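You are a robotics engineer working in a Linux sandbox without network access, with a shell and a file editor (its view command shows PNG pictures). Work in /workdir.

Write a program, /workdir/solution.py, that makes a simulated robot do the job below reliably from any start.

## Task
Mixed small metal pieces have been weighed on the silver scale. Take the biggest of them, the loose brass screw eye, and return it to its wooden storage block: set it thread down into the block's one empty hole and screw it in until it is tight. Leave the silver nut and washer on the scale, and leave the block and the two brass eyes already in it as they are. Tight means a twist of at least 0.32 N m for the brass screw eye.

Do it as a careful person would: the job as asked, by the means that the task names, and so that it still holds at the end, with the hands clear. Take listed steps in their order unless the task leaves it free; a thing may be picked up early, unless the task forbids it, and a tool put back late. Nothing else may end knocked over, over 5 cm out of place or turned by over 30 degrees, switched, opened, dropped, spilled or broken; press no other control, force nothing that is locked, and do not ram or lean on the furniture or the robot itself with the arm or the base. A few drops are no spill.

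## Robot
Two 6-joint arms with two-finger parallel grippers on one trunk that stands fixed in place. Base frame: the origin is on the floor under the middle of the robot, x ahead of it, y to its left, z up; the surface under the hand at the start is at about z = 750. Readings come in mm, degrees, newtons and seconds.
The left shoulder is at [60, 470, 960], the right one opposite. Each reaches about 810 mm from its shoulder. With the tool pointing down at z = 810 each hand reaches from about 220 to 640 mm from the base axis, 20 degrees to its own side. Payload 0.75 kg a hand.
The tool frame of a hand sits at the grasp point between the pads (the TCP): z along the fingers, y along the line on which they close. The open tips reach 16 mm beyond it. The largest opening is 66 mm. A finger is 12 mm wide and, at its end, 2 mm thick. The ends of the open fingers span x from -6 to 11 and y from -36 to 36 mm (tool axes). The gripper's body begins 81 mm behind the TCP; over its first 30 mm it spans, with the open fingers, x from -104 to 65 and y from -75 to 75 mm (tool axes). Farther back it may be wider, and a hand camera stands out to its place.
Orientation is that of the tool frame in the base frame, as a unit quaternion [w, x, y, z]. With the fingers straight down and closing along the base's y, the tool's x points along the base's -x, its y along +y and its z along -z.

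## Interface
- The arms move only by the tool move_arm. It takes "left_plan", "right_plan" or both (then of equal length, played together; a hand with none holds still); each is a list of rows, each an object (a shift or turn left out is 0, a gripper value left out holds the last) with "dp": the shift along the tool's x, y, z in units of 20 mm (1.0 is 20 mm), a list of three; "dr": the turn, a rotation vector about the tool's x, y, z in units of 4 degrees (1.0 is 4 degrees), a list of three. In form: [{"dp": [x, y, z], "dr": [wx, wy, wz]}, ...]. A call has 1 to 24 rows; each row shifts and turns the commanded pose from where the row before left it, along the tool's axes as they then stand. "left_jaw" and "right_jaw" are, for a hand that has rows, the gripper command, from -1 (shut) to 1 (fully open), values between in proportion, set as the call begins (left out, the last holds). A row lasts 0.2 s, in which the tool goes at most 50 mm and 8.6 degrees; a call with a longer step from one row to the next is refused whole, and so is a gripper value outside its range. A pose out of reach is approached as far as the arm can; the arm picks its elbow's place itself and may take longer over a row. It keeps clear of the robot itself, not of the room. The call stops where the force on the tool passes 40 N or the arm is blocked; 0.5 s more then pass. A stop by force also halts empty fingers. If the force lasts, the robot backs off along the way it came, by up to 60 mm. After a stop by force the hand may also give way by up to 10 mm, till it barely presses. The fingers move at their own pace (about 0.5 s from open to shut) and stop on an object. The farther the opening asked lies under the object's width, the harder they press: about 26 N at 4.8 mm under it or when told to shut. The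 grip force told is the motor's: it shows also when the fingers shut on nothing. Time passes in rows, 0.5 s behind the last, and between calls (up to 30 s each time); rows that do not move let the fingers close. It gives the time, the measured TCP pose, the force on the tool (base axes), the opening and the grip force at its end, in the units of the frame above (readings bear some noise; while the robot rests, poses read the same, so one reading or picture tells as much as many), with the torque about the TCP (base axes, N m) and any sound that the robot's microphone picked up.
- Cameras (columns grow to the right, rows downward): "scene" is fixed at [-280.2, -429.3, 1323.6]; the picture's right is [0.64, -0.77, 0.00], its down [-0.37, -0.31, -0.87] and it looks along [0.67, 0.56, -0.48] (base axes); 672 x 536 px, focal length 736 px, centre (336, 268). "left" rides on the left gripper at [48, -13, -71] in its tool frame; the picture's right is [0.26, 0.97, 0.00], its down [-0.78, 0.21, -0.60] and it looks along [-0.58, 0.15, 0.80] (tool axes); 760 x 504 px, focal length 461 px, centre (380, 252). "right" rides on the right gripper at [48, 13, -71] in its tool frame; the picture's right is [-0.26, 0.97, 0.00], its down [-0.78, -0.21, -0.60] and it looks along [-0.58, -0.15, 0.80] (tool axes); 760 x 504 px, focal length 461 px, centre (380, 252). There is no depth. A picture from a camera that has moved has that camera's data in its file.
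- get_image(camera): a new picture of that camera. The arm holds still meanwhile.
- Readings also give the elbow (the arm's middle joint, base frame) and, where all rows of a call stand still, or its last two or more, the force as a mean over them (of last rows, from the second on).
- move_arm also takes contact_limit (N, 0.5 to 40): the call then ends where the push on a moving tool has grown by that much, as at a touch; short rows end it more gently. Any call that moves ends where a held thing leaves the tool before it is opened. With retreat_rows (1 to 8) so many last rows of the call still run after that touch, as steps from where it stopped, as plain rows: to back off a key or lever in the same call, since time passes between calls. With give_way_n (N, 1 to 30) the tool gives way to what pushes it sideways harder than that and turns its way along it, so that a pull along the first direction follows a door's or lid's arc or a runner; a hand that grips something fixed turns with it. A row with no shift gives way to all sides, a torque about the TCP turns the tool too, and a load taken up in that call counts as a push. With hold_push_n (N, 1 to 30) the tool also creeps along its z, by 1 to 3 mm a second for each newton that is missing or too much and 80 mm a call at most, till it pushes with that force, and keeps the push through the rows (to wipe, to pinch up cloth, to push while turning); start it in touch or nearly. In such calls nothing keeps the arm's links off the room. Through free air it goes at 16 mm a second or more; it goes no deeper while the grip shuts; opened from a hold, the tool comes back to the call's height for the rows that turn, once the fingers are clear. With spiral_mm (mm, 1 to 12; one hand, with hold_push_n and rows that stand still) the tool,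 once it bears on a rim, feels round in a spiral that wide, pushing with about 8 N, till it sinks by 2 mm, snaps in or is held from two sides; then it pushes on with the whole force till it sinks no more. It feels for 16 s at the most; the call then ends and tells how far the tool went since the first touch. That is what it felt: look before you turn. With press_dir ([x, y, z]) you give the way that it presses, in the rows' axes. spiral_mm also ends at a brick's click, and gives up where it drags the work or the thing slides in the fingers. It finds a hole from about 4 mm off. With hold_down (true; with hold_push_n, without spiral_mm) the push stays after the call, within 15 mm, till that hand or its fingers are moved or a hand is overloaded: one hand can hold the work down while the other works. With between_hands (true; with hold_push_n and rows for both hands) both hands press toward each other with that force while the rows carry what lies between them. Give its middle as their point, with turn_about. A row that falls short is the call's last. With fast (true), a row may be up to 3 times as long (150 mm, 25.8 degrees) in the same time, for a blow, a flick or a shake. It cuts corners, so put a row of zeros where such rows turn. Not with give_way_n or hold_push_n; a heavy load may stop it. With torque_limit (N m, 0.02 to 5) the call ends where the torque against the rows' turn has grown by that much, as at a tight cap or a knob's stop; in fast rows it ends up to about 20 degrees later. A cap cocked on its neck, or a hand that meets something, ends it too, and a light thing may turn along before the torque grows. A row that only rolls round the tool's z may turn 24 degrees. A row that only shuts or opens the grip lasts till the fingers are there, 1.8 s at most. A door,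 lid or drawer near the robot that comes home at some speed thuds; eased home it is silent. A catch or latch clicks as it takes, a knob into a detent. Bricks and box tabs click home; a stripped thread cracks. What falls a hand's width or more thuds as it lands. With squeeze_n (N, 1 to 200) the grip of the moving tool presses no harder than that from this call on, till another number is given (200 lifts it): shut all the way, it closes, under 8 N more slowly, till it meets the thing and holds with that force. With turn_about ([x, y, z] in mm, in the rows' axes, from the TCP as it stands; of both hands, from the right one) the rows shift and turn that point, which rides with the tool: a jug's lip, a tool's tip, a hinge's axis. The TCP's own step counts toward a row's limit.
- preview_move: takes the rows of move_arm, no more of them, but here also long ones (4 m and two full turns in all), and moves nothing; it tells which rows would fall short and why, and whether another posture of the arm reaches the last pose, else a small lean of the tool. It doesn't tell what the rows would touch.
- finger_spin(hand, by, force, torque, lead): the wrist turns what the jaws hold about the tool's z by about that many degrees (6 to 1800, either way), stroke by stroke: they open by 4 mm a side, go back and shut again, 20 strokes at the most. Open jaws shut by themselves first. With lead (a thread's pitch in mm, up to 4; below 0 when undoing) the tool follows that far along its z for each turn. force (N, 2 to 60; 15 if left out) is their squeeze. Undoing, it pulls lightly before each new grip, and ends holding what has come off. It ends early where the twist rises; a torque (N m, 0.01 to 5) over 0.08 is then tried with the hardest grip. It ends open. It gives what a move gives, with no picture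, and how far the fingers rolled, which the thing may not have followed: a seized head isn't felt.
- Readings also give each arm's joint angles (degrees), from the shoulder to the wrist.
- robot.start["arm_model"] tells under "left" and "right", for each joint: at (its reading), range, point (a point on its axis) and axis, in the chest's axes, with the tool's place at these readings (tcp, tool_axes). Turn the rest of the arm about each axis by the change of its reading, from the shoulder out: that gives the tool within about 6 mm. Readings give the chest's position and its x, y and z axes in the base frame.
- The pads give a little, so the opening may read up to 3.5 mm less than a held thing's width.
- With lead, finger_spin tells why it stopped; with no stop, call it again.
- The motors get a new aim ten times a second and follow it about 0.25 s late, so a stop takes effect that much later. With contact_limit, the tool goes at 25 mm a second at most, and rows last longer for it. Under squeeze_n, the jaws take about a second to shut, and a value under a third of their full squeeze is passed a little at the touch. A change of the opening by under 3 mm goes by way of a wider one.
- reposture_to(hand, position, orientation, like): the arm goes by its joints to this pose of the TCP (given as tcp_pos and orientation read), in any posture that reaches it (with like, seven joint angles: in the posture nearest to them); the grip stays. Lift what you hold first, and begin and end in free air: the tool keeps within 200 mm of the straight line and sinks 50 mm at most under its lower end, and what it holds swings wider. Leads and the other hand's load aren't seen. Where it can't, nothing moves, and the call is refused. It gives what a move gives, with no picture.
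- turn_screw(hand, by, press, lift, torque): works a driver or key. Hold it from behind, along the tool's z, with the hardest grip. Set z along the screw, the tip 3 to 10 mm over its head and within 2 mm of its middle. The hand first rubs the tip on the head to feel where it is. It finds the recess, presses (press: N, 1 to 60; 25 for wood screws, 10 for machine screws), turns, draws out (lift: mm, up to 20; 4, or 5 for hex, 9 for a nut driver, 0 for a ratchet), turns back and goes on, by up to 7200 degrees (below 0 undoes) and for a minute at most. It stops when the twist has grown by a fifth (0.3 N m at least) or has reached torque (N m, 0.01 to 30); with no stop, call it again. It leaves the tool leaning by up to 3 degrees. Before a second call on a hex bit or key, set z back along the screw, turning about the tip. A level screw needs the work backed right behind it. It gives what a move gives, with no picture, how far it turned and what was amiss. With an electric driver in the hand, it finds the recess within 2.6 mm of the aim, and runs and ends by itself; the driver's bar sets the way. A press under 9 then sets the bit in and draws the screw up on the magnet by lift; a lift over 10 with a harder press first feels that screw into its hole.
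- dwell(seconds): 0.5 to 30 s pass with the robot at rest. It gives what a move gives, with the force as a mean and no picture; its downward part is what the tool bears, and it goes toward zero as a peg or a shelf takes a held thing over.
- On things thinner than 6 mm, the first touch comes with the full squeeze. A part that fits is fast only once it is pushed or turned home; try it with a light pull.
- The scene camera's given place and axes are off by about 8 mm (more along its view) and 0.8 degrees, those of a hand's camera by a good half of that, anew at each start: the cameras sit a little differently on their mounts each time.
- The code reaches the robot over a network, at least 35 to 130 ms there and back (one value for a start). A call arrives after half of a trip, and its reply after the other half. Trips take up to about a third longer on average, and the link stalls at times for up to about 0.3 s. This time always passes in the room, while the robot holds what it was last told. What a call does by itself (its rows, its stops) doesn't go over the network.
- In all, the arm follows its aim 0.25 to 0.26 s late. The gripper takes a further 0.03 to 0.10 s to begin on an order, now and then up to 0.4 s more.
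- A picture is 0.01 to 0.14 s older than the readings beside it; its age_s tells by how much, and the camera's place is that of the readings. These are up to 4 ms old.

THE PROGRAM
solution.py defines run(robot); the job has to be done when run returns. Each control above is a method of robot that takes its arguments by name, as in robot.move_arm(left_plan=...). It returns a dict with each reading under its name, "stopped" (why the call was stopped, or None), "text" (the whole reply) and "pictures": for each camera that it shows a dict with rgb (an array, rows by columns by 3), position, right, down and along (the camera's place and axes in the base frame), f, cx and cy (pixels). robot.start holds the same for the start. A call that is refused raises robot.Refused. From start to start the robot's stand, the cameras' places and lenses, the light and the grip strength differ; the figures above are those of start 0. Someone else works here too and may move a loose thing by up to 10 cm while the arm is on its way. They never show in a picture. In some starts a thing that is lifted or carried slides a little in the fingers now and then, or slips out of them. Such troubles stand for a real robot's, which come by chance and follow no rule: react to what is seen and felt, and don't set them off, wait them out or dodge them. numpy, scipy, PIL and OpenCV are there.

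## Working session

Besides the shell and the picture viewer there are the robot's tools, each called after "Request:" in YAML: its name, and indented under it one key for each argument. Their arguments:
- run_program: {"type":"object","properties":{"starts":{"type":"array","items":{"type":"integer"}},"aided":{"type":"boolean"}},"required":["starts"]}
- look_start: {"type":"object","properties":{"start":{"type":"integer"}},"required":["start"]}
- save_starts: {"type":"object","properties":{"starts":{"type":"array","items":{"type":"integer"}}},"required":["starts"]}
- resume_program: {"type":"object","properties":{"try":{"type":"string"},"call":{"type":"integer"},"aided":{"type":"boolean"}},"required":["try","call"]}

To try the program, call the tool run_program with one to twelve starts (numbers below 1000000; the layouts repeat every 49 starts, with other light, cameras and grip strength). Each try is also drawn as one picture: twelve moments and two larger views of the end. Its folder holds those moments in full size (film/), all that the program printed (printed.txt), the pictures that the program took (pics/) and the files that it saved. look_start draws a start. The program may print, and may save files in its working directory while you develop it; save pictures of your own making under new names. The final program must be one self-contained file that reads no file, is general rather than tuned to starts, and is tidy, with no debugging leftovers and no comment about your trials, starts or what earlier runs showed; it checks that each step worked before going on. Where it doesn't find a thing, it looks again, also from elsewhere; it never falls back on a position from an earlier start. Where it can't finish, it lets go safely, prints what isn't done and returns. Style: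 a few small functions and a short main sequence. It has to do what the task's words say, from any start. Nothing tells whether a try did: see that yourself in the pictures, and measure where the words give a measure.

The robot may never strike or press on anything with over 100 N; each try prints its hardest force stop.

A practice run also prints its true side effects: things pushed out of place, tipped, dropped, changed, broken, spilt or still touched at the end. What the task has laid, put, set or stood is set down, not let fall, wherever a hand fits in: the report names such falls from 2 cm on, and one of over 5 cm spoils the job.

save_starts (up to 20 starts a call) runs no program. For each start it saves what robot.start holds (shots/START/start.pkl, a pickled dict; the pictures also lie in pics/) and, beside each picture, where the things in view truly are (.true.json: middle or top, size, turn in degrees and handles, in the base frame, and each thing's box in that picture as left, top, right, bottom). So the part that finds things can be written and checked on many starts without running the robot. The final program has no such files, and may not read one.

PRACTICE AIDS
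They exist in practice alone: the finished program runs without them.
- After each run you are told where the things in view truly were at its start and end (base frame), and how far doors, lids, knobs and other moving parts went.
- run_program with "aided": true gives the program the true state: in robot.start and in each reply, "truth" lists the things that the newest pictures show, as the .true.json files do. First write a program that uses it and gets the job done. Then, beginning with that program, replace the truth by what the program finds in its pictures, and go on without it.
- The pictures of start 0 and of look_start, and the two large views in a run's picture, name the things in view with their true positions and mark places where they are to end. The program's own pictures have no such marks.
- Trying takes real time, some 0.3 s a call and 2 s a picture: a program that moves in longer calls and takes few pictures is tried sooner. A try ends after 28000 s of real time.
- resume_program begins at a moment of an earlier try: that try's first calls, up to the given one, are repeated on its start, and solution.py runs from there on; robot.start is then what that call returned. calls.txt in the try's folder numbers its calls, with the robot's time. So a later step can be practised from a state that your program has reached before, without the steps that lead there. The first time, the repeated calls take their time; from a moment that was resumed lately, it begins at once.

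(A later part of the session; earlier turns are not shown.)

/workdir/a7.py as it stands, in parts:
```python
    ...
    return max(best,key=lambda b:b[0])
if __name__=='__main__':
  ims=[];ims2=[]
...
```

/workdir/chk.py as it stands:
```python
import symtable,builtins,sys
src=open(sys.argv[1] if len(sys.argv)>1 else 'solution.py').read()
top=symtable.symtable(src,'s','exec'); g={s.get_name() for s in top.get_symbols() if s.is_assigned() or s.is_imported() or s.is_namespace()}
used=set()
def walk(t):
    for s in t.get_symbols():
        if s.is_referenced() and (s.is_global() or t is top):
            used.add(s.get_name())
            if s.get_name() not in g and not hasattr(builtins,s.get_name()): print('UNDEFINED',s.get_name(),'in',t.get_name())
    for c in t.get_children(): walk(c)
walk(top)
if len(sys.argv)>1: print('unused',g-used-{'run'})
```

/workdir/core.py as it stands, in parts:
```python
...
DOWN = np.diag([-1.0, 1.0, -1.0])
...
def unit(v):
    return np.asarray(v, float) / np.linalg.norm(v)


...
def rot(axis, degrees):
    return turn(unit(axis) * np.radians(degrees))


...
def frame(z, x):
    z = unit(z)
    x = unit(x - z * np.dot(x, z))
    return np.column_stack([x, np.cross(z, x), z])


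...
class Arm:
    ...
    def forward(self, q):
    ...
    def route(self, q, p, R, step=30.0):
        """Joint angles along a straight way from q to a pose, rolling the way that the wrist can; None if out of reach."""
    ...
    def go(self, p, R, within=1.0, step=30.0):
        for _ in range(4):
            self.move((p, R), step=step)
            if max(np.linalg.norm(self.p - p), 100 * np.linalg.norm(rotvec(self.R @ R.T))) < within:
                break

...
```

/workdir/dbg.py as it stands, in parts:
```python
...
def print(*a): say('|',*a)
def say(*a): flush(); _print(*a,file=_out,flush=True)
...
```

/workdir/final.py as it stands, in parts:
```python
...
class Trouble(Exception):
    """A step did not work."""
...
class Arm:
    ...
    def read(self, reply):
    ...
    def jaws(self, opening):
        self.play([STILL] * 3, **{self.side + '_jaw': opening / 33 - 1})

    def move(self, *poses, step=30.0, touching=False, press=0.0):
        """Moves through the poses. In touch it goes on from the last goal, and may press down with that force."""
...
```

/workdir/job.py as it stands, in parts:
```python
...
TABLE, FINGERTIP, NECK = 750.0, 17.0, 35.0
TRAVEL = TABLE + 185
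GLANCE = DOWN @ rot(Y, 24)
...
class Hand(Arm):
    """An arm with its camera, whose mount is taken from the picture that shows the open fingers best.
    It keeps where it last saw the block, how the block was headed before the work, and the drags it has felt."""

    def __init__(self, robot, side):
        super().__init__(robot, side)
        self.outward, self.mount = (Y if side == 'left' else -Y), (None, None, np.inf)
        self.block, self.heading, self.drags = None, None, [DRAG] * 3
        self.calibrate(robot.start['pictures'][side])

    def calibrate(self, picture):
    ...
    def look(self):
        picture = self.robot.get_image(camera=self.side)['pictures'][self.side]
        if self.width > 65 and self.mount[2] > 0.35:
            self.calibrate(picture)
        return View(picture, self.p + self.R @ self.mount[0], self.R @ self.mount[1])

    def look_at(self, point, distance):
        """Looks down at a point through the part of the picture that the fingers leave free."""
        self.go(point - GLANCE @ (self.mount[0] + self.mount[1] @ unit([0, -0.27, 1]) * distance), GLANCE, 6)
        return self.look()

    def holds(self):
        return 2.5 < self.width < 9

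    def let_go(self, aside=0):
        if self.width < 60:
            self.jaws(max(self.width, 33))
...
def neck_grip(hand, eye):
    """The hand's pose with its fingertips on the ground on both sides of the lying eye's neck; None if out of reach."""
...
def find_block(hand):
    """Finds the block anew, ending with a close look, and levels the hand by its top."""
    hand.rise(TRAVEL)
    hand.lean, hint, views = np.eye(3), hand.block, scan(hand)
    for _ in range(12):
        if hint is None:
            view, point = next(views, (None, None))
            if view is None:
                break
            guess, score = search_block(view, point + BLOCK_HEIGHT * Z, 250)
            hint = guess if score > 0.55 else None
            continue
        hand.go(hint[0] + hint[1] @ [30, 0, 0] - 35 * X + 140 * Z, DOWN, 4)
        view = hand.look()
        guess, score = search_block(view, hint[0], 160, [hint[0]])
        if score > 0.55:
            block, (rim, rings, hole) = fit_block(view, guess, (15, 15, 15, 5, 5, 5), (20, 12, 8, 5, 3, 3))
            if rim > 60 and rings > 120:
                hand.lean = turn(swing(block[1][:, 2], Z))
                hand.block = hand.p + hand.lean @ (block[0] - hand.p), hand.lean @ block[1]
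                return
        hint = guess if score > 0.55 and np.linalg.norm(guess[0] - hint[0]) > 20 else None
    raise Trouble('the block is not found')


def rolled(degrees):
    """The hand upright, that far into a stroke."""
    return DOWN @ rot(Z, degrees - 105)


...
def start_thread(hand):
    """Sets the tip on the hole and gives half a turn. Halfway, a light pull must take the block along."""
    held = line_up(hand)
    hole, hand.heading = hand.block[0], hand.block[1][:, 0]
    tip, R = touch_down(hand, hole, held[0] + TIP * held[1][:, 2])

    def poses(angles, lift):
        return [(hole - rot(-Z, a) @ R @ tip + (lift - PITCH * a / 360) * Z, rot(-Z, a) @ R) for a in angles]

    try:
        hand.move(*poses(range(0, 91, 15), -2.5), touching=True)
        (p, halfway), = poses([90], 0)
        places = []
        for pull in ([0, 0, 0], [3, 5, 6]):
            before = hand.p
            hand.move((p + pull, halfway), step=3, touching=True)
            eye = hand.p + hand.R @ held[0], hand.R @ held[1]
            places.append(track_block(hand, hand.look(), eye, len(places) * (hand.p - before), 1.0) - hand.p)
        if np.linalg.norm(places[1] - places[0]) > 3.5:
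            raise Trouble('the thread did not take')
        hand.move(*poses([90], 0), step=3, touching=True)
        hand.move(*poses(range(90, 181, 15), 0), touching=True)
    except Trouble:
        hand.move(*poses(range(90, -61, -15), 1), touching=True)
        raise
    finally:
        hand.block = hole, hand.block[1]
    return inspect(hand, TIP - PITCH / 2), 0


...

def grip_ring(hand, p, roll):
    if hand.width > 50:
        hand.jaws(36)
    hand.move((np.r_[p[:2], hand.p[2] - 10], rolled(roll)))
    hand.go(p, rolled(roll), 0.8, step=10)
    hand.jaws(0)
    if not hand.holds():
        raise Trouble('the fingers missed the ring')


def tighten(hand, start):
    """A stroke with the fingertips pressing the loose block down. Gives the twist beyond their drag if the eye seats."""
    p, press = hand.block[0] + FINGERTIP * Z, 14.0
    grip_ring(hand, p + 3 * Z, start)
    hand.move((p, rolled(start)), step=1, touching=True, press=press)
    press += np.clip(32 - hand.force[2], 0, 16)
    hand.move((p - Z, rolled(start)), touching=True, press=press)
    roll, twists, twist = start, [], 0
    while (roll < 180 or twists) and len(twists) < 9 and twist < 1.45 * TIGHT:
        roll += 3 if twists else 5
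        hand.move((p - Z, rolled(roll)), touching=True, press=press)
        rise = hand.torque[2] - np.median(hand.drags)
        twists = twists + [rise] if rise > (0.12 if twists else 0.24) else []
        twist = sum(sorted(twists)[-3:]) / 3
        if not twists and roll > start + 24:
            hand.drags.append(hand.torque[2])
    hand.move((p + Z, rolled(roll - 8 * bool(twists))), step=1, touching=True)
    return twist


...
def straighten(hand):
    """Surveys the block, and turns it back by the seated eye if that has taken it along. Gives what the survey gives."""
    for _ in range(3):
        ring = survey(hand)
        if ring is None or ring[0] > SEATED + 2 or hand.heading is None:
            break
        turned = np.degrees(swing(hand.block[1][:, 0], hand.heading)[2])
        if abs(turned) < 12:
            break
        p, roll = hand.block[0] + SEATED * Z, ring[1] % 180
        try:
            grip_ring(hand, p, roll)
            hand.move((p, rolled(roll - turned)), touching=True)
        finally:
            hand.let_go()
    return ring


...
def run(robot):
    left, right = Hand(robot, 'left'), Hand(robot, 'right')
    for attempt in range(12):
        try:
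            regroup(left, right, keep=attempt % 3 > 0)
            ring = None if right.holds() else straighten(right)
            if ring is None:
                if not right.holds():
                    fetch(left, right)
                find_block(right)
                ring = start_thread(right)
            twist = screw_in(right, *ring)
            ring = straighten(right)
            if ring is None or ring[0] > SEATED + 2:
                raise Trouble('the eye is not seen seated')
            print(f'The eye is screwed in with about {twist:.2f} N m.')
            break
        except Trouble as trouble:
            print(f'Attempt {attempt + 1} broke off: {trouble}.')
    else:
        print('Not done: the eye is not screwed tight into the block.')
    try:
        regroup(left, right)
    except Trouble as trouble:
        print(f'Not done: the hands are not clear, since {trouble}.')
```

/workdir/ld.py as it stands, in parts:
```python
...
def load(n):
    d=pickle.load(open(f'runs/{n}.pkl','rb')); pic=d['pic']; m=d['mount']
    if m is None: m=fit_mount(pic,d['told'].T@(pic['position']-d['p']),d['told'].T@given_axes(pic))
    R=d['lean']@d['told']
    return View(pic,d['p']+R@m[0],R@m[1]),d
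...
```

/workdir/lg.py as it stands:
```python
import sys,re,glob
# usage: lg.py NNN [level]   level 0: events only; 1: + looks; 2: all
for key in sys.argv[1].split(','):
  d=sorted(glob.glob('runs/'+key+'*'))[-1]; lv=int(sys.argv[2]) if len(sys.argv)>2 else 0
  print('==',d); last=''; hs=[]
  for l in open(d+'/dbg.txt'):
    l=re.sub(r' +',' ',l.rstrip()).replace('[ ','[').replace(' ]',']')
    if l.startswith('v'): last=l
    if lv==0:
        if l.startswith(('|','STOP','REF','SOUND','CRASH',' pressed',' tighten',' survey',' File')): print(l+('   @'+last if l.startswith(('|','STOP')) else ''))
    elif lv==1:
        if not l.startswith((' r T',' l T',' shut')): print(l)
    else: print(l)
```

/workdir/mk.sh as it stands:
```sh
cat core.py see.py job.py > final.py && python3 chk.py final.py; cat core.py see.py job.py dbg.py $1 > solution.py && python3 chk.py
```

```bash
cd /workdir; python3 lg.py 027_start7,027_start8,027_start9; for s in 7 8 9; do grep -E "^v" runs/027_start$s/dbg.txt | sed -E 's/^(v[0-9]+) .*B(\[[^]]*\])y([-0-9.]+).*/\1\2\3/' | grep -v ' ' | awk 'NR%2==1' | paste -sd' '; grep inspect runs/027_start$s/dbg.txt | awk '{print $2}' | paste -sd' '; done
```

```text
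== runs/027_start7
 survey None
 pressed [P14 F19 dz1.2 q-53 w5.2] [P27 F32 dz1.9 q-53 w5.2] 20 25 27 26 28 44 38 41 38 35 32/F24w5.0 33 34 41 39 41 37 39 35 36 34 29 28/F25w5.4 36 40 32 33 30 48 38 32 37 44 49 61/F26w6.0 72/F23w6.0 67/F25w6.0 76/F26w6.1 81/F24w5.8 95/F24w5.8
 tighten 0.48
 survey (33.61, -9.20)
| The eye is screwed in with about 0.48 N m.   @v35 r [258. -201. 934.] w 66.0 m 0.15 B[294,-231,772]y-89.0t0 E[293,-171,804]y24.0t0
== runs/027_start8
 survey None
 pressed [P14 F22 dz0.6 q-45 w4.9] [P24 F28 dz1.6 q-45 w4.9] 22 16 6 4 17 10 21 -4 9 4 9/F22w4.9 10 1 15 12 13 14 2 7 8 -12 6 1/F24w4.9 -8 10 -3 16 12 10 10 1 10 23 13 38/F22w5.1 47 51 55 44 71/F20w5.5
 tighten 0.49
 survey (33.05, -4.63)
| The eye is screwed in with about 0.49 N m.   @v38 r [287. -125. 933.] w 65.8 m 0.22 B[312,-157,772]y-94.0t0 E[316,-97,804]y14.0t0
== runs/027_start9
 survey None
 pressed [P14 F21 dz2.3 q-42 w5.0] [P25 F27 dz1.9 q-43 w5.0] 19 15 28 29 26 25 28 10 23 19 27/F22w5.0 13 15 15 28 9 12 17 15 17 15 17 19/F24w5.0 24 14 22 26 26 27 28 29 32 29 19 31/F21w5.1 25
 tighten 0.00
 pressed [P14 F19 dz3.1 q-43 w5.3] [P27 F27 dz1.2 q-43 w4.9] 33 43 55 65/F24w5.1 72/F24w5.5 78/F24w5.4
 tighten 0.48
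 survey (33.19, 8.37)
| The eye is screwed in with about 0.48 N m.   @v36 r [264. -82. 933.] w 66.1 m 0.31 B[302,-122,772]y-90.0t0 E[303,-62,804]y5.0t0
v1[310,-230,772]-90.0 v3[310,-230,772]-90.0 v5[310,-230,772]-90.0 v7[310,-230,772]-90.0 v9[310,-230,772]-90.0 v11[310,-230,772]-90.0 v13[311,-228,773]-90.0 v15[310,-229,772]-90.0 v17[308,-230,772]-89.0 v19[306,-230,772]-88.0 v21[305,-229,772]-88.0 v23[304,-229,772]-88.0 v25[303,-229,772]-88.0 v27[302,-229,772]-87.0 v29[300,-230,772]-87.0 v31[300,-230,772]-87.0 v33[298,-231,772]-86.0 v35[294,-231,772]-89.0
67.30 65.60 63.90 62.20 60.50 58.80 57.10 55.40 53.70 52.00 50.30 48.60 46.90 45.20 43.50 41.80 40.10 38.40 36.70
v1[310,-180,772]-90.0 v3[310,-180,772]-90.0 v5[310,-180,772]-90.0 v7[310,-180,772]-90.0 v9[310,-180,772]-90.0 v11[310,-180,772]-90.0 v13[310,-180,772]-90.0 v15[310,-180,772]-90.0 v17[310,-177,773]-90.0 v19[310,-178,772]-91.0 v21[311,-175,772]-91.0 v23[312,-173,772]-91.0 v25[313,-171,772]-91.0 v27[313,-169,772]-90.0 v29[314,-166,772]-90.0 v31[315,-165,772]-91.0 v33[316,-161,772]-91.0 v35[316,-160,772]-91.0 v37[312,-157,772]-94.0
67.30 65.60 63.74 62.04 60.34 58.64 56.94 55.24 53.54 51.84 50.14 48.44 46.74 45.04 43.34 41.64 39.94 38.24 36.54
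v1[310,-130,772]-90.0 v3[310,-130,772]-90.0 v5[310,-130,772]-90.0 v7[310,-130,772]-90.0 v9[310,-130,772]-90.0 v11[310,-130,772]-90.0 v13[310,-130,773]-90.0 v15[310,-130,772]-91.0 v17[310,-128,772]-91.0 v19[310,-126,772]-91.0 v21[309,-126,772]-91.0 v23[309,-125,772]-91.0 v25[307,-125,772]-90.0 v27[306,-123,772]-89.0 v29[306,-123,772]-89.0 v31[305,-122,772]-89.0 v33[305,-120,772]-89.0 v35[302,-122,772]-90.0
67.30 65.60 63.90 62.20 60.50 58.80 57.10 55.40 53.70 52.00 50.30 48.60 46.90 45.20 43.50 41.80 40.10 38.40 36.70 35.00
```

```bash
cd /workdir && python3 lg.py 027_start8 1 | sed -n '8,52p' | cut -c1-140; for s in 7 9; do python3 lg.py 027_start$s 1 | grep -E "^v(9|1[0-4]) " | cut -c1-100; done
```

```text
v3 r [290. -161. 933.] w 65.9 m 0.22 B[310,-180,772]y-90.0t0 E[330,141,771]y-95.0t90
 ring ([[309.1 -115.8 830.9] z[0 0 -100] x[-90 -44 0]], 0.08)
 survey None
v4 l [370. 131. 1020.] w 65.8 m 0.21 B[310,-180,772]y-90.0t0 E[330,141,771]y-95.0t90
 search_eye ([[317. 132.5 771.9] z[-9 100 1] x[-100 -9 2]], 0.93)
>> pick
v5 l [317. 114. 876.] w 65.8 m 0.21 B[310,-180,772]y-90.0t0 E[330,141,771]y-95.0t90
 search_eye ([[325.8 130.6 767.8] z[-13 99 4] x[-99 -13 -1]], 0.98)
v6 l [327. 122. 831.] w 65.8 m 0.21 B[310,-180,772]y-90.0t0 E[330,141,771]y-95.0t90
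 search_eye ([[329.2 128. 769.] z[-13 99 5] x[-99 -13 3]], 0.95)
v7 l [326. 136. 804.] w 65.8 m 0.21 B[310,-180,772]y-90.0t0 E[330,141,771]y-95.0t90
 search_eye ([[332.8 127.5 769.2] z[-13 99 4] x[-99 -13 2]], 0.95)
>> hand_over
v8 r [329. 100. 887.] w 65.9 m 0.22 B[310,-180,772]y-90.0t0 E[320,140,818]y-94.0t50
 search_eye ([[305. 126.5 823.4] z[12 77 -63] x[99 -5 13]], 0.99)
v9 r [302. 107. 838.] w 65.9 m 0.22 B[310,-180,772]y-90.0t0 E[320,140,818]y-94.0t50
 search_eye ([[298.5 132.3 826.2] z[13 78 -62] x[99 -7 13]], 0.96)
v10 r [276. -148. 933.] w 4.8 m 0.22 B[310,-180,772]y-90.0t0 E[269,-147,910]y-100.0t18
 search_block ([[320.2 -120.2 792.5] z[0 0 100] x[14 -99 0]], 0.54)
v11 r [368. -127. 1027.] w 4.8 m 0.22 B[310,-180,772]y-90.0t0 E[355,-127,1012]y-97.0t41
 search_block ([[324.2 -131.2 795.] z[0 0 100] x[7 -100 0]], 0.86)
v12 r [291. -164. 933.] w 4.8 m 0.22 B[310,-180,772]y-90.0t0 E[284,-163,910]y-100.0t18
 search_block ([[316.5 -123.5 795.] z[0 0 100] x[10 -99 0]], 0.92)
 fit_block ([[317.4 -123. 791.8] z[-6 5 100] x[11 -99 5]], (121, 161, 24))
>> start_thread
v13 r [297. -110. 897.] w 4.8 m 0.22 B[310,-180,772]y-90.0t0 E[294,-115,872]y5.0t15
 search_held_eye ([[296.8 -108.4 900.6] z[3 -25 -97] x[26 -93 25]], 0.50)
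 fit_block ([[314.2 -114.6 793.6] z[0 0 100] x[11 -99 0]], (46, 0, 24))
v14 r [306. -125. 872.] w 4.8 m 0.22 B[310,-180,772]y-90.0t0 E[306,-123,850]y5.0t1
 search_held_eye ([[305.3 -124.1 873.7] z[0 4 -100] x[26 -96 -4]], 0.50)
 fit_block ([[309. -116.8 790.8] z[0 0 100] x[12 -99 0]], (42, 0, 24))
v15 r [301. -126. 870.] w 4.8 m 0.22 B[310,-180,772]y-90.0t0 E[301,-125,849]y4.0t2
 search_held_eye ([[300.5 -126.7 873.4] z[1 1 -100] x[25 -97 -1]], 0.48)
 fit_block ([[309.9 -115.7 791.8] z[0 0 100] x[12 -99 0]], (34, 0, 24))
v16 r [309. -111. 863.] w 4.8 m 0.22 B[310,-177,772]y-90.0t0 E[311,-117,837]y-84.0t0
 fit_block ([[313.9 -110.6 794.3] z[-1 -1 100] x[12 -99 0]], (47, 156, 0))
v17 r [310. -111. 863.] w 4.8 m 0.22 B[310,-177,773]y-90.0t0 E[311,-117,837]y-85.0t0
 fit_block ([[313.9 -110.9 794.9] z[-1 -1 100] x[13 -99 -1]], (45, 159, 0))
v18 r [299. -118. 883.] w 46.1 m 0.22 B[309,-180,772]y-90.0t0 E[310,-120,836]y-173.0t0
 fit_block ([[312.9 -115.8 792.8] z[0 0 100] x[12 -99 0]], (99, 230, 0))
 ring ([[313.3 -116.3 858.6] z[0 0 -100] x[-23 97 0]], 0.96)
 inspect 67.30
 start_thread (67.30, 0)
v19 r [303. -119. 880.] w 46.3 m 0.22 B[310,-178,772]y-91.0t0 E[311,-118,835]y8.0t0
 fit_block ([[313.6 -113.6 792.7] z[0 0 100] x[11 -99 0]], (93, 232, 3))
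v9 r [325. 103. 859.] w 65.9 m 0.15 B[310,-230,772]y-90.0t0 E[326,137,828]y-91.0t45
v10 r [273. -198. 936.] w 5.2 m 0.15 B[310,-230,772]y-90.0t0 E[272,-198,913]y-89.0t6
v11 r [296. -162. 897.] w 4.9 m 0.15 B[310,-230,772]y-90.0t0 E[298,-164,872]y15.0t12
v12 r [301. -177. 872.] w 4.9 m 0.15 B[310,-230,772]y-90.0t0 E[301,-175,847]y15.0t1
v13 r [309. -170. 862.] w 4.9 m 0.15 B[311,-228,773]y-90.0t0 E[311,-168,838]y-74.0t0
v14 r [310. -167. 864.] w 4.9 m 0.15 B[311,-225,774]y-91.0t1 E[313,-166,840]y-75.0t1
v9 r [343. 110. 871.] w 66.1 m 0.31 B[310,-130,772]y-90.0t0 E[344,137,840]y-85.0t42
v10 r [272. -91. 935.] w 4.8 m 0.31 B[310,-130,772]y-90.0t0 E[270,-98,915]y-92.0t11
v11 r [293. -54. 895.] w 4.8 m 0.31 B[310,-130,772]y-90.0t0 E[297,-65,875]y12.0t8
v12 r [297. -72. 875.] w 4.8 m 0.31 B[310,-130,772]y-90.0t0 E[301,-79,853]y12.0t1
v13 r [306. -60. 860.] w 4.9 m 0.31 B[310,-130,773]y-90.0t0 E[310,-70,838]y-79.0t0
v14 r [307. -58. 861.] w 4.9 m 0.31 B[310,-127,774]y-90.0t1 E[311,-67,839]y-79.0t1
```

```bash
cd /workdir && python3 - <<'E'
s=open('job.py').read()
s=s.replace("""    It keeps where it last saw the block, how the block was headed before the work, and the drags it has felt.""","""    It keeps the block's pose as last seen and as it was before the work, and the drags that it has felt.""")
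s=s.replace("self.block, self.heading, self.drags","self.block, self.origin, self.drags")
s=s.replace("hole, hand.heading = hand.block[0], hand.block[1][:, 0]","hole, hand.origin = hand.block[0], hand.block")
s=s.replace("hand.heading is None","hand.origin is None").replace("hand.block[1][:, 0], hand.heading)","hand.block[1][:, 0], hand.origin[1][:, 0])")
s=s.replace("""                grip_ring(hand, p, roll)
                hand.move(*[(p - k * advance * Z, rolled(roll + k * (180 - roll))) for k in (0.5, 1)], touching=True)
""","""                grip_ring(hand, p, roll)
                way = np.r_[np.clip((hand.origin[0] - p)[:2] / 2, -2.5, 2.5), -advance]
                hand.move(*[(p + k * way, rolled(roll + k * (180 - roll))) for k in (0.5, 1)], touching=True)
""")
s=s.replace("""        twist = sum(sorted(twists)[-3:]) / 3
""","""        twist = max(twist, sum(twists[-3:]) / 3) if twists else 0
""")
s=s.replace("rise = hand.torque[2] - np.median(hand.drags)","rise = hand.torque[2] - max(np.median(hand.drags), 0.2)")
s=s.replace("""                hand.block = hand.p + hand.lean @ (block[0] - hand.p), hand.lean @ block[1]
""","""                hand.block = hand.p + hand.lean @ (block[0] - hand.p), hand.lean @ block[1]
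                hand.origin = hand.origin or hand.block
""")
s=s.replace(" or hand.origin is None","")
open('job.py','w').write(s)
E
cat > exp16.py <<'E'
_run2=run
def once(name,before,times=1,skip=0):
    f=globals()[name]; n=[0]
    def g(*a,**k):
        if before(*a,probe=True):
            n[0]+=1
            if skip<n[0]<=skip+times: say('|INJECT',name); before(*a)
        return f(*a,**k)
    globals()[name]=g
def run(robot):
    y=[t for t in robot.start['truth'] if 'block' in t['name']][0]['centre'][1]
    def drop(hand,probe=False):
        if probe: return hand.holds()
        hand.jaws(20); hand.jaws(0); raise Trouble('dropped')
    def fail(*a,probe=False):
        if probe: return True
        raise Trouble('injected')
    if y>-140:
        once('start_thread',drop)
    elif y<-220:
        once('hand_over',fail); once('touch_down',fail,2); once('inspect',fail,1,3)
    else:
        def drop2(hand,*a,probe=False): return drop(hand,probe=probe)
        once('touch_down',drop2)
    _run2(robot)
E
sh mk.sh exp16.py
```

```text
unused set()
```

Request:
run_program:
  starts: [10,11,12]
  aided: true

```text
start 10: the program ran to its end; ended at 81 s after 64 calls; force stops 0; side effects: block eye is still touched; picture: runs/028_start10/film.png
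truly, at the start (base frame, mm): test block middle [310.0, -230.0, 772.0], turned -90.0 degrees; brass screw eye middle [330.0, 91.0, 771.0], turned -95.0 degrees; parts scale tare button middle [244.0, 55.0, 769.0], slid to -0.0 (shut 0.0, open 2.0); parts scale middle [330.0, 110.0, 759.0], turned -90.0 degrees; nut middle [390.0, 150.0, 772.0], turned -90.0 degrees; brass screw eye middle [310.0, -230.0, 804.0], turned -90.0 degrees; washer middle [290.0, 165.0, 769.0], turned -90.0 degrees; brass screw eye middle [310.0, -290.0, 804.0], turned -90.0 degrees; spring clamp middle [647.0, -60.0, 796.0], turned 60.0 degrees; clamp lever middle [662.0, -67.0, 796.0], turned to -0.0 degrees (shut 0.0, open 27.0); screw eye middle [646.0, -167.0, 793.0], turned -75.0 degrees; foam pad middle [685.0, -92.0, 770.0]; screw eye middle [725.0, -57.0, 793.0], turned -109.0 degrees; clamp tray middle [512.0, 310.0, 766.0], turned -90.0 degrees; spring clamp middle [708.0, -166.0, 796.0], turned 1.0 degrees; clamp lever middle [709.0, -182.0, 796.0], turned to -0.0 degrees (shut 0.0, open 27.0)
truly, at the end (base frame, mm): test block middle [310.0, -230.0, 772.0], turned -90.0 degrees; brass screw eye middle [329.0, 89.0, 929.0], turned -81.0 degrees; brass screw eye middle [310.0, -290.0, 804.0], turned -90.0 degrees; brass screw eye middle [310.0, -230.0, 804.0], turned -90.0 degrees; parts scale middle [330.0, 110.0, 759.0], turned -90.0 degrees; nut middle [390.0, 150.0, 772.0], turned -90.0 degrees; washer middle [290.0, 165.0, 769.0], turned -90.0 degrees; parts scale tare button middle [244.0, 55.0, 769.0], slid to -0.0 (shut 0.0, open 2.0); clamp tray middle [512.0, 310.0, 766.0], turned -90.0 degrees; screw eye middle [646.0, -167.0, 793.0], turned -75.0 degrees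; spring clamp middle [647.0, -60.0, 796.0], turned 60.0 degrees; clamp lever middle [662.0, -67.0, 796.0], turned to -0.0 degrees (shut 0.0, open 27.0); clamp lever middle [709.0, -182.0, 796.0], turned to -0.0 degrees (shut 0.0, open 27.0); spring clamp middle [708.0, -166.0, 796.0], turned 1.0 degrees; foam pad middle [685.0, -92.0, 770.0]; eye tray middle [512.0, 465.0, 766.0], turned -90.0 degrees
truly, parts that move: parts scale tare button slides from 0 (shut) to 2 (open) mm: -0 at the start, -0 to -0 on the way, -0 at the end; clamp lever turns from 0 (shut) to 27 (open) degrees: -0 at the start, -0 to -0 on the way, -0 at the end; clamp lever turns from 0 (shut) to 27 (open) degrees: -0 at the start, -0 to -0 on the way, -0 at the end; clamp lever turns from 0 (shut) to 27 (open) degrees: -0 at the start, -0 to -0 on the way, -0 at the end

start 11: the program ran to its end; ended at 296 s after 192 calls; force stops 0; side effects: none; picture: runs/028_start11/film.png
truly, at the start (base frame, mm): test block middle [310.0, -180.0, 772.0], turned -90.0 degrees; brass screw eye middle [330.0, 141.0, 771.0], turned -95.0 degrees; parts scale tare button middle [244.0, 105.0, 769.0], slid to -0.0 (shut 0.0, open 2.0); parts scale middle [330.0, 160.0, 759.0], turned -90.0 degrees; brass screw eye middle [310.0, -180.0, 804.0], turned -90.0 degrees; brass screw eye middle [310.0, -240.0, 804.0], turned -90.0 degrees; nut middle [390.0, 200.0, 772.0], turned -90.0 degrees; washer middle [290.0, 215.0, 769.0], turned -90.0 degrees; spring clamp middle [647.0, -10.0, 796.0], turned 60.0 degrees; clamp lever middle [662.0, -17.0, 796.0], turned to -0.0 degrees (shut 0.0, open 27.0); screw eye middle [646.0, -117.0, 793.0], turned -75.0 degrees; foam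 pad middle [685.0, -42.0, 770.0]; screw eye middle [725.0, -7.0, 793.0], turned -109.0 degrees; spring clamp middle [708.0, -116.0, 796.0], turned 1.0 degrees; clamp tray middle [512.0, 360.0, 766.0], turned -90.0 degrees; clamp lever middle [709.0, -132.0, 796.0], turned to -0.0 degrees (shut 0.0, open 27.0)
truly, at the end (base frame, mm): test block middle [310.0, -180.0, 772.0], turned -90.0 degrees; brass screw eye middle [310.0, -240.0, 804.0], turned -90.0 degrees; brass screw eye middle [310.0, -180.0, 804.0], turned -90.0 degrees; washer middle [290.0, 215.0, 769.0], turned -90.0 degrees; nut middle [390.0, 200.0, 772.0], turned -90.0 degrees; parts scale middle [330.0, 160.0, 759.0], turned -90.0 degrees; clamp tray middle [512.0, 360.0, 766.0], turned -90.0 degrees; parts scale tare button middle [244.0, 105.0, 769.0], slid to -0.0 (shut 0.0, open 2.0); brass screw eye middle [397.0, -78.0, 753.0], turned -134.0 degrees; eye tray middle [512.0, 515.0, 766.0], turned -90.0 degrees; capture button middle [525.0, -620.0, 784.0], slid to -0.0 (shut 0.0, open 2.0)
truly, parts that move: parts scale tare button slides from 0 (shut) to 2 (open) mm: -0 at the start, -0 to -0 on the way, -0 at the end; clamp lever turns from 0 (shut) to 27 (open) degrees: -0 at the start, -0 to -0 on the way, -0 at the end; clamp lever turns from 0 (shut) to 27 (open) degrees: -0 at the start, -0 to -0 on the way, -0 at the end; clamp lever turns from 0 (shut) to 27 (open) degrees: -0 at the start, -0 to -0 on the way, -0 at the end; capture button slides from 0 (shut) to 2 (open) mm: -0 at the start, -0 to -0 on the way, -0 at the end

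start 12: the program ran to its end; ended at 303 s after 186 calls; force stops 0; side effects: none; picture: runs/028_start12/film.png
truly, at the start (base frame, mm): test block middle [310.0, -130.0, 772.0], turned -90.0 degrees; brass screw eye middle [330.0, 191.0, 771.0], turned -95.0 degrees; parts scale tare button middle [244.0, 155.0, 769.0], slid to -0.0 (shut 0.0, open 2.0); parts scale middle [330.0, 210.0, 759.0], turned -90.0 degrees; nut middle [390.0, 250.0, 772.0], turned -90.0 degrees; washer middle [290.0, 265.0, 769.0], turned -90.0 degrees; brass screw eye middle [310.0, -190.0, 804.0], turned -90.0 degrees; brass screw eye middle [310.0, -130.0, 804.0], turned -90.0 degrees; spring clamp middle [647.0, 41.0, 796.0], turned 60.0 degrees; clamp tray middle [512.0, 410.0, 766.0], turned -90.0 degrees; clamp lever middle [662.0, 33.0, 796.0], turned to -0.0 degrees (shut 0.0, open 27.0); screw eye middle [646.0, -66.0, 793.0], turned -74.0 degrees; foam pad middle [685.0, 8.0, 770.0]
truly, at the end (base frame, mm): test block middle [310.0, -130.0, 772.0], turned -90.0 degrees; brass screw eye middle [310.0, -190.0, 804.0], turned -90.0 degrees; washer middle [290.0, 265.0, 769.0], turned -90.0 degrees; nut middle [390.0, 250.0, 772.0], turned -90.0 degrees; parts scale middle [330.0, 210.0, 759.0], turned -90.0 degrees; brass screw eye middle [310.0, -130.0, 804.0], turned -90.0 degrees; parts scale tare button middle [244.0, 155.0, 769.0], slid to -0.0 (shut 0.0, open 2.0); clamp tray middle [512.0, 410.0, 766.0], turned -90.0 degrees; brass screw eye middle [252.0, -68.0, 753.0], turned 154.0 degrees; eye tray middle [512.0, 565.0, 766.0], turned -90.0 degrees; screw eye middle [646.0, -66.0, 793.0], turned -74.0 degrees; spring clamp middle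 [647.0, 41.0, 796.0], turned 60.0 degrees
truly, parts that move: parts scale tare button slides from 0 (shut) to 2 (open) mm: -0 at the start, -0 to -0 on the way, -0 at the end; clamp lever turns from 0 (shut) to 27 (open) degrees: -0 at the start, -0 to -0 on the way, -0 at the end; capture button slides from 0 (shut) to 2 (open) mm: -0 at the start, -0 to -0 on the way, -0 at the end; clamp lever turns from 0 (shut) to 27 (open) degrees: -0 at the start, -0 to -0 on the way, -0 at the end; clamp lever turns from 0 (shut) to 27 (open) degrees: -0 at the start, -0 to -0 on the way, -0 at the end
```

```bash
cd /workdir && python3 lg.py 028_start10,028_start11,028_start12 | cut -c1-190 | uniq -f3 | head -60
```

```text
== runs/028_start10
|INJECT hand_over   @v7 l [335. 83. 806.] w 66.0 m 0.34 B[310,-230,772]y-90.0t0 E[330,91,771]y-95.0t90
| Attempt 1 broke off: injected.   @v7 l [335. 83. 806.] w 66.0 m 0.34 B[310,-230,772]y-90.0t0 E[330,91,771]y-95.0t90
| Attempt 2 broke off: the left hand cannot reach [336. -9. 939.].   @v7 l [335. 83. 806.] w 66.0 m 0.34 B[310,-230,772]y-90.0t0 E[330,91,771]y-95.0t90
| Not done: the eye is not screwed tight into the block.   @v7 l [335. 83. 806.] w 66.0 m 0.34 B[310,-230,772]y-90.0t0 E[330,91,771]y-95.0t90
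| Not done: the hands are not clear, since the left hand cannot reach [336. -9. 939.].   @v7 l [335. 83. 806.] w 66.0 m 0.34 B[310,-230,772]y-90.0t0 E[330,91,771]y-95.0t90
== runs/028_start11
|INJECT touch_down   @v12 r [304. -125. 869.] w 5.3 m 0.15 B[310,-180,772]y-90.0t0 E[303,-125,847]y10.0t1
| Attempt 1 broke off: dropped.   @v12 r [304. -125. 869.] w 5.3 m 0.15 B[310,-180,772]y-90.0t0 E[303,-125,847]y10.0t1
 survey None
| Attempt 2 broke off: the left hand cannot reach [358. 1. 969.].   @v15 l [361. 124. 1024.] w 66.1 m 0.22 B[310,-180,772]y-90.0t0 E[397,-78,753]y-134.0t90
 survey None
| Attempt 3 broke off: the left hand cannot reach [358. 1. 969.].   @v18 l [364. 126. 1028.] w 66.1 m 0.22 B[310,-180,772]y-90.0t0 E[397,-78,753]y-134.0t90
 survey None
| Attempt 4 broke off: the left hand cannot reach [358. 1. 969.].   @v21 l [361. 124. 1028.] w 66.1 m 0.22 B[310,-180,772]y-90.0t0 E[397,-78,753]y-134.0t90
 survey None
| Attempt 5 broke off: the left hand cannot reach [358. 1. 969.].   @v24 l [360. 128. 1028.] w 66.1 m 0.22 B[310,-180,772]y-90.0t0 E[397,-78,753]y-134.0t90
 survey None
| Attempt 6 broke off: the left hand cannot reach [358. 1. 969.].   @v27 l [363. 124. 1029.] w 66.1 m 0.22 B[310,-180,772]y-90.0t0 E[397,-78,753]y-134.0t90
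 survey None
| Attempt 7 broke off: the left hand cannot reach [358. 1. 969.].   @v30 l [363. 127. 1029.] w 66.1 m 0.22 B[310,-180,772]y-90.0t0 E[397,-78,753]y-134.0t90
 survey None
| Attempt 8 broke off: the left hand cannot reach [358. 1. 969.].   @v33 l [361. 126. 1028.] w 66.1 m 0.22 B[310,-180,772]y-90.0t0 E[397,-78,753]y-134.0t90
 survey None
| Attempt 9 broke off: the left hand cannot reach [358. 1. 969.].   @v36 l [360. 125. 1029.] w 66.1 m 0.22 B[310,-180,772]y-90.0t0 E[397,-78,753]y-134.0t90
 survey None
| Attempt 10 broke off: the left hand cannot reach [358. 1. 969.].   @v39 l [362. 127. 1028.] w 66.1 m 0.22 B[310,-180,772]y-90.0t0 E[397,-78,753]y-134.0t90
 survey None
| Attempt 11 broke off: the left hand cannot reach [358. 1. 969.].   @v42 l [360. 126. 1029.] w 66.1 m 0.22 B[310,-180,772]y-90.0t0 E[397,-78,753]y-134.0t90
 survey None
| Attempt 12 broke off: the left hand cannot reach [358. 1. 969.].   @v45 l [361. 125. 1029.] w 66.1 m 0.22 B[310,-180,772]y-90.0t0 E[397,-78,753]y-134.0t90
| Not done: the eye is not screwed tight into the block.   @v45 l [361. 125. 1029.] w 66.1 m 0.22 B[310,-180,772]y-90.0t0 E[397,-78,753]y-134.0t90
== runs/028_start12
|INJECT start_thread   @v10 r [271. -106. 935.] w 5.2 m 0.34 B[310,-130,772]y-90.0t0 E[271,-105,911]y-84.0t6
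SOUND ['heard: thud']
| Attempt 1 broke off: dropped.   @v10 r [271. -106. 935.] w 5.2 m 0.34 B[310,-130,772]y-90.0t0 E[271,-105,911]y-84.0t6
 survey None
| Attempt 2 broke off: the left hand cannot reach [365. 2. 971.].   @v13 l [370. 126. 1030.] w 66.0 m 0.18 B[310,-130,772]y-90.0t0 E[252,-68,753]y154.0t90
 survey None
| Attempt 3 broke off: the left hand cannot reach [365. 2. 971.].   @v16 l [369. 125. 1030.] w 66.0 m 0.18 B[310,-130,772]y-90.0t0 E[252,-68,753]y154.0t90
 survey None
| Attempt 4 broke off: the left hand cannot reach [365. 2. 971.].   @v19 l [370. 126. 1030.] w 66.0 m 0.18 B[310,-130,772]y-90.0t0 E[252,-68,753]y154.0t90
 survey None
| Attempt 5 broke off: the left hand cannot reach [365. 2. 971.].   @v22 l [367. 126. 1032.] w 66.0 m 0.18 B[310,-130,772]y-90.0t0 E[252,-68,753]y154.0t90
 survey None
| Attempt 6 broke off: the left hand cannot reach [365. 2. 971.].   @v25 l [368. 127. 1030.] w 66.0 m 0.18 B[310,-130,772]y-90.0t0 E[252,-68,753]y154.0t90
 survey None
| Attempt 7 broke off: the left hand cannot reach [365. 2. 971.].   @v28 l [369. 126. 1031.] w 66.0 m 0.18 B[310,-130,772]y-90.0t0 E[252,-68,753]y154.0t90
 survey None
| Attempt 8 broke off: the left hand cannot reach [365. 2. 971.].   @v31 l [368. 126. 1031.] w 66.0 m 0.18 B[310,-130,772]y-90.0t0 E[252,-68,753]y154.0t90
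 survey None
| Attempt 9 broke off: the left hand cannot reach [365. 2. 971.].   @v34 l [371. 127. 1029.] w 66.0 m 0.18 B[310,-130,772]y-90.0t0 E[252,-68,753]y154.0t90
 survey None
| Attempt 10 broke off: the left hand cannot reach [365. 2. 971.].   @v37 l [368. 126. 1030.] w 66.0 m 0.18 B[310,-130,772]y-90.0t0 E[252,-68,753]y154.0t90
 survey None
| Attempt 11 broke off: the left hand cannot reach [365. 2. 971.].   @v40 l [368. 127. 1032.] w 66.0 m 0.18 B[310,-130,772]y-90.0t0 E[252,-68,753]y154.0t90
 survey None
| Attempt 12 broke off: the left hand cannot reach [365. 2. 971.].   @v43 l [370. 122. 1031.] w 66.0 m 0.18 B[310,-130,772]y-90.0t0 E[252,-68,753]y154.0t90
| Not done: the eye is not screwed tight into the block.   @v43 l [370. 122. 1031.] w 66.0 m 0.18 B[310,-130,772]y-90.0t0 E[252,-68,753]y154.0t90
```

```bash
cd /workdir && python3 - <<'E'
s=open('job.py').read()
old=s[s.index("    def look_at("):s.index("    def holds(")]
new='''    def look_at(self, point, distance):
        """Looks down at a point through the part of the picture that the fingers leave free."""
        for R in (GLANCE, rot(Z, 90 * self.outward[1]) @ GLANCE):
            p = point - R @ (self.mount[0] + self.mount[1] @ unit([0, -0.27, 1]) * distance)
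            if self.route(self.q, p, R):
                self.go(p, R, 6)
                break
        return self.look()

'''
s=s.replace(old,new); open('job.py','w').write(s)
E
cat > reach.py <<'E'
import pickle
exec(open('core.py').read()); exec(open('see.py').read()); exec(open('job.py').read())
np.set_printoptions(linewidth=220, suppress=True, precision=0)
class F: start=pickle.load(open('shots/1/start.pkl','rb'))
H={s:Hand(F,s) for s in ('left','right')}
def put(h,p,R):
    w=h.route(h.q,p,R)
    if w: h.q=w[-1]; h.p,h.told,_=h.forward(h.q)
    return bool(w)
def park(h): assert put(h,330*X+290*h.outward+975*Z,DOWN)
if __name__=='__main__':
  for s,h in H.items():
    park(h)
    for x, y, d in ((330, 150, 360), (330, 20, 300), (330, 290, 300), (250, 150, 260), (420, 150, 260),(300,0,280)):
        point=x*X+y*h.outward+TABLE*Z
        for i,R in enumerate((GLANCE, rot(Z, 90 * h.outward[1]) @ GLANCE)):
            p = point - R @ (h.mount[0] + h.mount[1] @ unit([0, -0.27, 1]) * d)
            if put(h,p,R): print(s,x,y,i,p,np.degrees(h.q)); break
        else: print(s,x,y,'NO')
    R=DOWN@rot(Y,-35)
    print([ (put(h,np.array([330,y,850]),R),put(h,np.array([280,y,762]),R)) for y in (-45,45)])
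    park(h)
  for x in (230,270,330,390,450):
    row=''
    for y in range(-340,341,40):
        n=[0,0]
        for a in range(0,360,30):
            eye=(np.array([x,y,753.])-35*rot(Z,a)[:,0],frame(rot(Z,a)[:,0],rot(Z,a)[:,1]))
            for i,h in enumerate(H.values()):
                if abs(y-470*h.outward[1])<650: n[i]+=neck_grip(h,eye) is not None
        row+=f' {n[0]:x}{n[1]:x}'
    print(x,row)
  print('   ',''.join(f'{y//10:3d}' for y in range(-340,341,40)))
E
time python3 reach.py
```

```text
left 330 150 0 [ 369.  131. 1022.] [ 41.  34.  50.  17. 114.  45.]
left 330 20 1 [344.  55. 963.] [ 50.  18.  88.  18.  57. 132.]
left 330 290 0 [365. 276. 963.] [27. 17. 89. 11. 95. 26.]
left 250 150 0 [283. 139. 923.] [47. 22. 89. 18. 86. 43.]
left 420 150 0 [453. 139. 923.] [ 35.  54.  32.  15. 113.  38.]
left 300 0 1 [312.  34. 943.] [ 55.  19.  91.  17.  52. 136.]
[(True, True), (True, True)]
right 330 150 0 [ 367. -133. 1019.] [ 41.  33.  52.  17. 112.  45.]
right 330 20 1 [342. -53. 960.] [ 50.  18.  88.  18.  56. 132.]
right 330 290 0 [ 363. -278.  960.] [26. 17. 90. 11. 95. 25.]
right 250 150 0 [ 281. -142.  920.] [47. 22. 90. 18. 85. 43.]
right 420 150 0 [ 451. -142.  920.] [ 35.  53.  35.  14. 111.  38.]
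right 300 0 1 [310. -32. 940.] [ 55.  19.  91.  17.  51. 136.]
[(True, True), (True, True)]
230  0c 0c 0c 0c 0c 0c 6c ac cc cc ca c6 c0 c0 c0 c0 c0 c0
270  0c 0c 0c 0c 0c 0c 0c 9c cc cc c9 c0 c0 c0 c0 c0 c0 c0
330  0c 0c 0c 0c 0c 0c 0c 7c 9c c9 c7 c0 c0 c0 c0 c0 c0 c0
390  0c 0c 0c 0c 0c 0c 0c 0c 7a a7 c0 c0 c0 c0 c0 c0 c0 c0
450  0c 0c 0c 0c 0c 0c 0c 0a 06 60 a0 c0 c0 c0 c0 c0 c0 c0
    -34-30-26-22-18-14-10 -6 -2  2  6 10 14 18 22 26 30 34
real	2m25.643s
user	2m5.718s
sys	0m0.564s
```

```bash
cd /workdir && sed -i 's/for attempt in range(12)/for attempt in range(ATTEMPTS)/; s/^TRAVEL = TABLE + 185/TRAVEL, ATTEMPTS = TABLE + 185, 12/' job.py && echo "ATTEMPTS=7" >> exp16.py && sh mk.sh exp16.py
```

```text
unused set()
```

Request:
run_program:
  starts: [10,11,12]
  aided: true

```text
start 10: the program ran to its end; ended at 635 s after 373 calls; force stops 0; side effects: none; picture: runs/029_start10/film.png
truly, at the start (base frame, mm): test block middle [310.0, -230.0, 772.0], turned -90.0 degrees; brass screw eye middle [330.0, 91.0, 771.0], turned -95.0 degrees; parts scale tare button middle [244.0, 55.0, 769.0], slid to -0.0 (shut 0.0, open 2.0); parts scale middle [330.0, 110.0, 759.0], turned -90.0 degrees; nut middle [390.0, 150.0, 772.0], turned -90.0 degrees; brass screw eye middle [310.0, -230.0, 804.0], turned -90.0 degrees; washer middle [290.0, 165.0, 769.0], turned -90.0 degrees; brass screw eye middle [310.0, -290.0, 804.0], turned -90.0 degrees; spring clamp middle [647.0, -60.0, 796.0], turned 60.0 degrees; clamp lever middle [662.0, -67.0, 796.0], turned to -0.0 degrees (shut 0.0, open 27.0); screw eye middle [646.0, -167.0, 793.0], turned -75.0 degrees; foam pad middle [685.0, -92.0, 770.0]; screw eye middle [725.0, -57.0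, 793.0], turned -109.0 degrees; clamp tray middle [512.0, 310.0, 766.0], turned -90.0 degrees; spring clamp middle [708.0, -166.0, 796.0], turned 1.0 degrees; clamp lever middle [709.0, -182.0, 796.0], turned to -0.0 degrees (shut 0.0, open 27.0)
truly, at the end (base frame, mm): test block middle [310.0, -227.0, 772.0], turned -91.0 degrees; brass screw eye middle [308.0, -287.0, 804.0], turned -91.0 degrees; brass screw eye middle [310.0, -227.0, 804.0], turned -91.0 degrees; brass screw eye middle [311.0, -167.0, 831.0], turned 14.0 degrees; washer middle [293.0, 173.0, 769.0], turned -88.0 degrees; nut middle [394.0, 161.0, 772.0], turned -88.0 degrees; parts scale middle [335.0, 121.0, 759.0], turned -88.0 degrees; clamp tray middle [512.0, 310.0, 766.0], turned -90.0 degrees; parts scale tare button middle [251.0, 63.0, 769.0], slid to -0.0 (shut 0.0, open 2.0); eye tray middle [512.0, 465.0, 766.0], turned -90.0 degrees; screw eye middle [646.0, -167.0, 793.0], turned -75.0 degrees; spring clamp middle [647.0, -60.0, 796.0], turned 60.0 degrees; clamp lever middle [709.0, -182.0, 796.0], turned to -0.0 degrees (shut 0.0, open 27.0); spring clamp middle [708.0, -166.0, 796.0], turned 1.0 degrees; clamp lever middle [662.0, -67.0, 796.0], turned to -0.0 degrees (shut 0.0, open 27.0)
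truly, parts that move: parts scale tare button slides from 0 (shut) to 2 (open) mm: -0 at the start, -0 to -0 on the way, -0 at the end; clamp lever turns from 0 (shut) to 27 (open) degrees: -0 at the start, -0 to -0 on the way, -0 at the end; clamp lever turns from 0 (shut) to 27 (open) degrees: -0 at the start, -0 to -0 on the way, -0 at the end; clamp lever turns from 0 (shut) to 27 (open) degrees: -0 at the start, -0 to -0 on the way, -0 at the end

start 11: the program ran to its end; ended at 629 s after 355 calls; force stops 0; side effects: none; picture: runs/029_start11/film.png
truly, at the start (base frame, mm): test block middle [310.0, -180.0, 772.0], turned -90.0 degrees; brass screw eye middle [330.0, 141.0, 771.0], turned -95.0 degrees; parts scale tare button middle [244.0, 105.0, 769.0], slid to -0.0 (shut 0.0, open 2.0); parts scale middle [330.0, 160.0, 759.0], turned -90.0 degrees; brass screw eye middle [310.0, -180.0, 804.0], turned -90.0 degrees; brass screw eye middle [310.0, -240.0, 804.0], turned -90.0 degrees; nut middle [390.0, 200.0, 772.0], turned -90.0 degrees; washer middle [290.0, 215.0, 769.0], turned -90.0 degrees; spring clamp middle [647.0, -10.0, 796.0], turned 60.0 degrees; clamp lever middle [662.0, -17.0, 796.0], turned to -0.0 degrees (shut 0.0, open 27.0); screw eye middle [646.0, -117.0, 793.0], turned -75.0 degrees; foam pad middle [685.0, -42.0, 770.0]; screw eye middle [725.0, -7.0, 793.0], turned -109.0 degrees; spring clamp middle [708.0, -116.0, 796.0], turned 1.0 degrees; clamp tray middle [512.0, 360.0, 766.0], turned -90.0 degrees; clamp lever middle [709.0, -132.0, 796.0], turned to -0.0 degrees (shut 0.0, open 27.0)
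truly, at the end (base frame, mm): test block middle [301.0, -176.0, 772.0], turned -93.0 degrees; brass screw eye middle [299.0, -236.0, 804.0], turned -93.0 degrees; brass screw eye middle [301.0, -176.0, 804.0], turned -93.0 degrees; washer middle [290.0, 215.0, 769.0], turned -90.0 degrees; nut middle [390.0, 200.0, 772.0], turned -90.0 degrees; brass screw eye middle [304.0, -116.0, 804.0], turned 17.0 degrees; parts scale middle [330.0, 160.0, 759.0], turned -90.0 degrees; clamp tray middle [512.0, 360.0, 766.0], turned -90.0 degrees; parts scale tare button middle [244.0, 105.0, 769.0], slid to -0.0 (shut 0.0, open 2.0); capture button middle [525.0, -620.0, 784.0], slid to -0.0 (shut 0.0, open 2.0)
truly, parts that move: parts scale tare button slides from 0 (shut) to 2 (open) mm: -0 at the start, -0 to -0 on the way, -0 at the end; clamp lever turns from 0 (shut) to 27 (open) degrees: -0 at the start, -0 to -0 on the way, -0 at the end; clamp lever turns from 0 (shut) to 27 (open) degrees: -0 at the start, -0 to -0 on the way, -0 at the end; clamp lever turns from 0 (shut) to 27 (open) degrees: -0 at the start, -0 to -0 on the way, -0 at the end; capture button slides from 0 (shut) to 2 (open) mm: -0 at the start, -0 to -0 on the way, -0 at the end

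start 12: the program ran to its end; ended at 1170 s after 648 calls; force stops 0; side effects: none; picture: runs/029_start12/film.png
truly, at the start (base frame, mm): test block middle [310.0, -130.0, 772.0], turned -90.0 degrees; brass screw eye middle [330.0, 191.0, 771.0], turned -95.0 degrees; parts scale tare button middle [244.0, 155.0, 769.0], slid to -0.0 (shut 0.0, open 2.0); parts scale middle [330.0, 210.0, 759.0], turned -90.0 degrees; nut middle [390.0, 250.0, 772.0], turned -90.0 degrees; washer middle [290.0, 265.0, 769.0], turned -90.0 degrees; brass screw eye middle [310.0, -190.0, 804.0], turned -90.0 degrees; brass screw eye middle [310.0, -130.0, 804.0], turned -90.0 degrees; spring clamp middle [647.0, 41.0, 796.0], turned 60.0 degrees; clamp tray middle [512.0, 410.0, 766.0], turned -90.0 degrees; clamp lever middle [662.0, 33.0, 796.0], turned to -0.0 degrees (shut 0.0, open 27.0); screw eye middle [646.0, -66.0, 793.0], turned -74.0 degrees; foam pad middle [685.0, 8.0, 770.0]
truly, at the end (base frame, mm): test block middle [309.0, -155.0, 772.0], turned -101.0 degrees; brass screw eye middle [298.0, -214.0, 804.0], turned -101.0 degrees; brass screw eye middle [309.0, -155.0, 804.0], turned -101.0 degrees; washer middle [290.0, 265.0, 769.0], turned -90.0 degrees; nut middle [390.0, 250.0, 772.0], turned -90.0 degrees; parts scale middle [330.0, 210.0, 759.0], turned -90.0 degrees; brass screw eye middle [320.0, -96.0, 804.0], turned -172.0 degrees; parts scale tare button middle [244.0, 155.0, 769.0], slid to -0.0 (shut 0.0, open 2.0); clamp tray middle [512.0, 410.0, 766.0], turned -90.0 degrees; eye tray middle [512.0, 565.0, 766.0], turned -90.0 degrees; screw eye middle [646.0, -66.0, 793.0], turned -74.0 degrees; spring clamp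 middle [647.0, 41.0, 796.0], turned 60.0 degrees
truly, parts that move: parts scale tare button slides from 0 (shut) to 2 (open) mm: -0 at the start, -0 to -0 on the way, -0 at the end; clamp lever turns from 0 (shut) to 27 (open) degrees: -0 at the start, -0 to -0 on the way, -0 at the end; capture button slides from 0 (shut) to 2 (open) mm: -0 at the start, -0 to -0 on the way, -0 at the end; clamp lever turns from 0 (shut) to 27 (open) degrees: -0 at the start, -0 to -0 on the way, -0 at the end; clamp lever turns from 0 (shut) to 27 (open) degrees: -0 at the start, -0 to -0 on the way, -0 at the end
```

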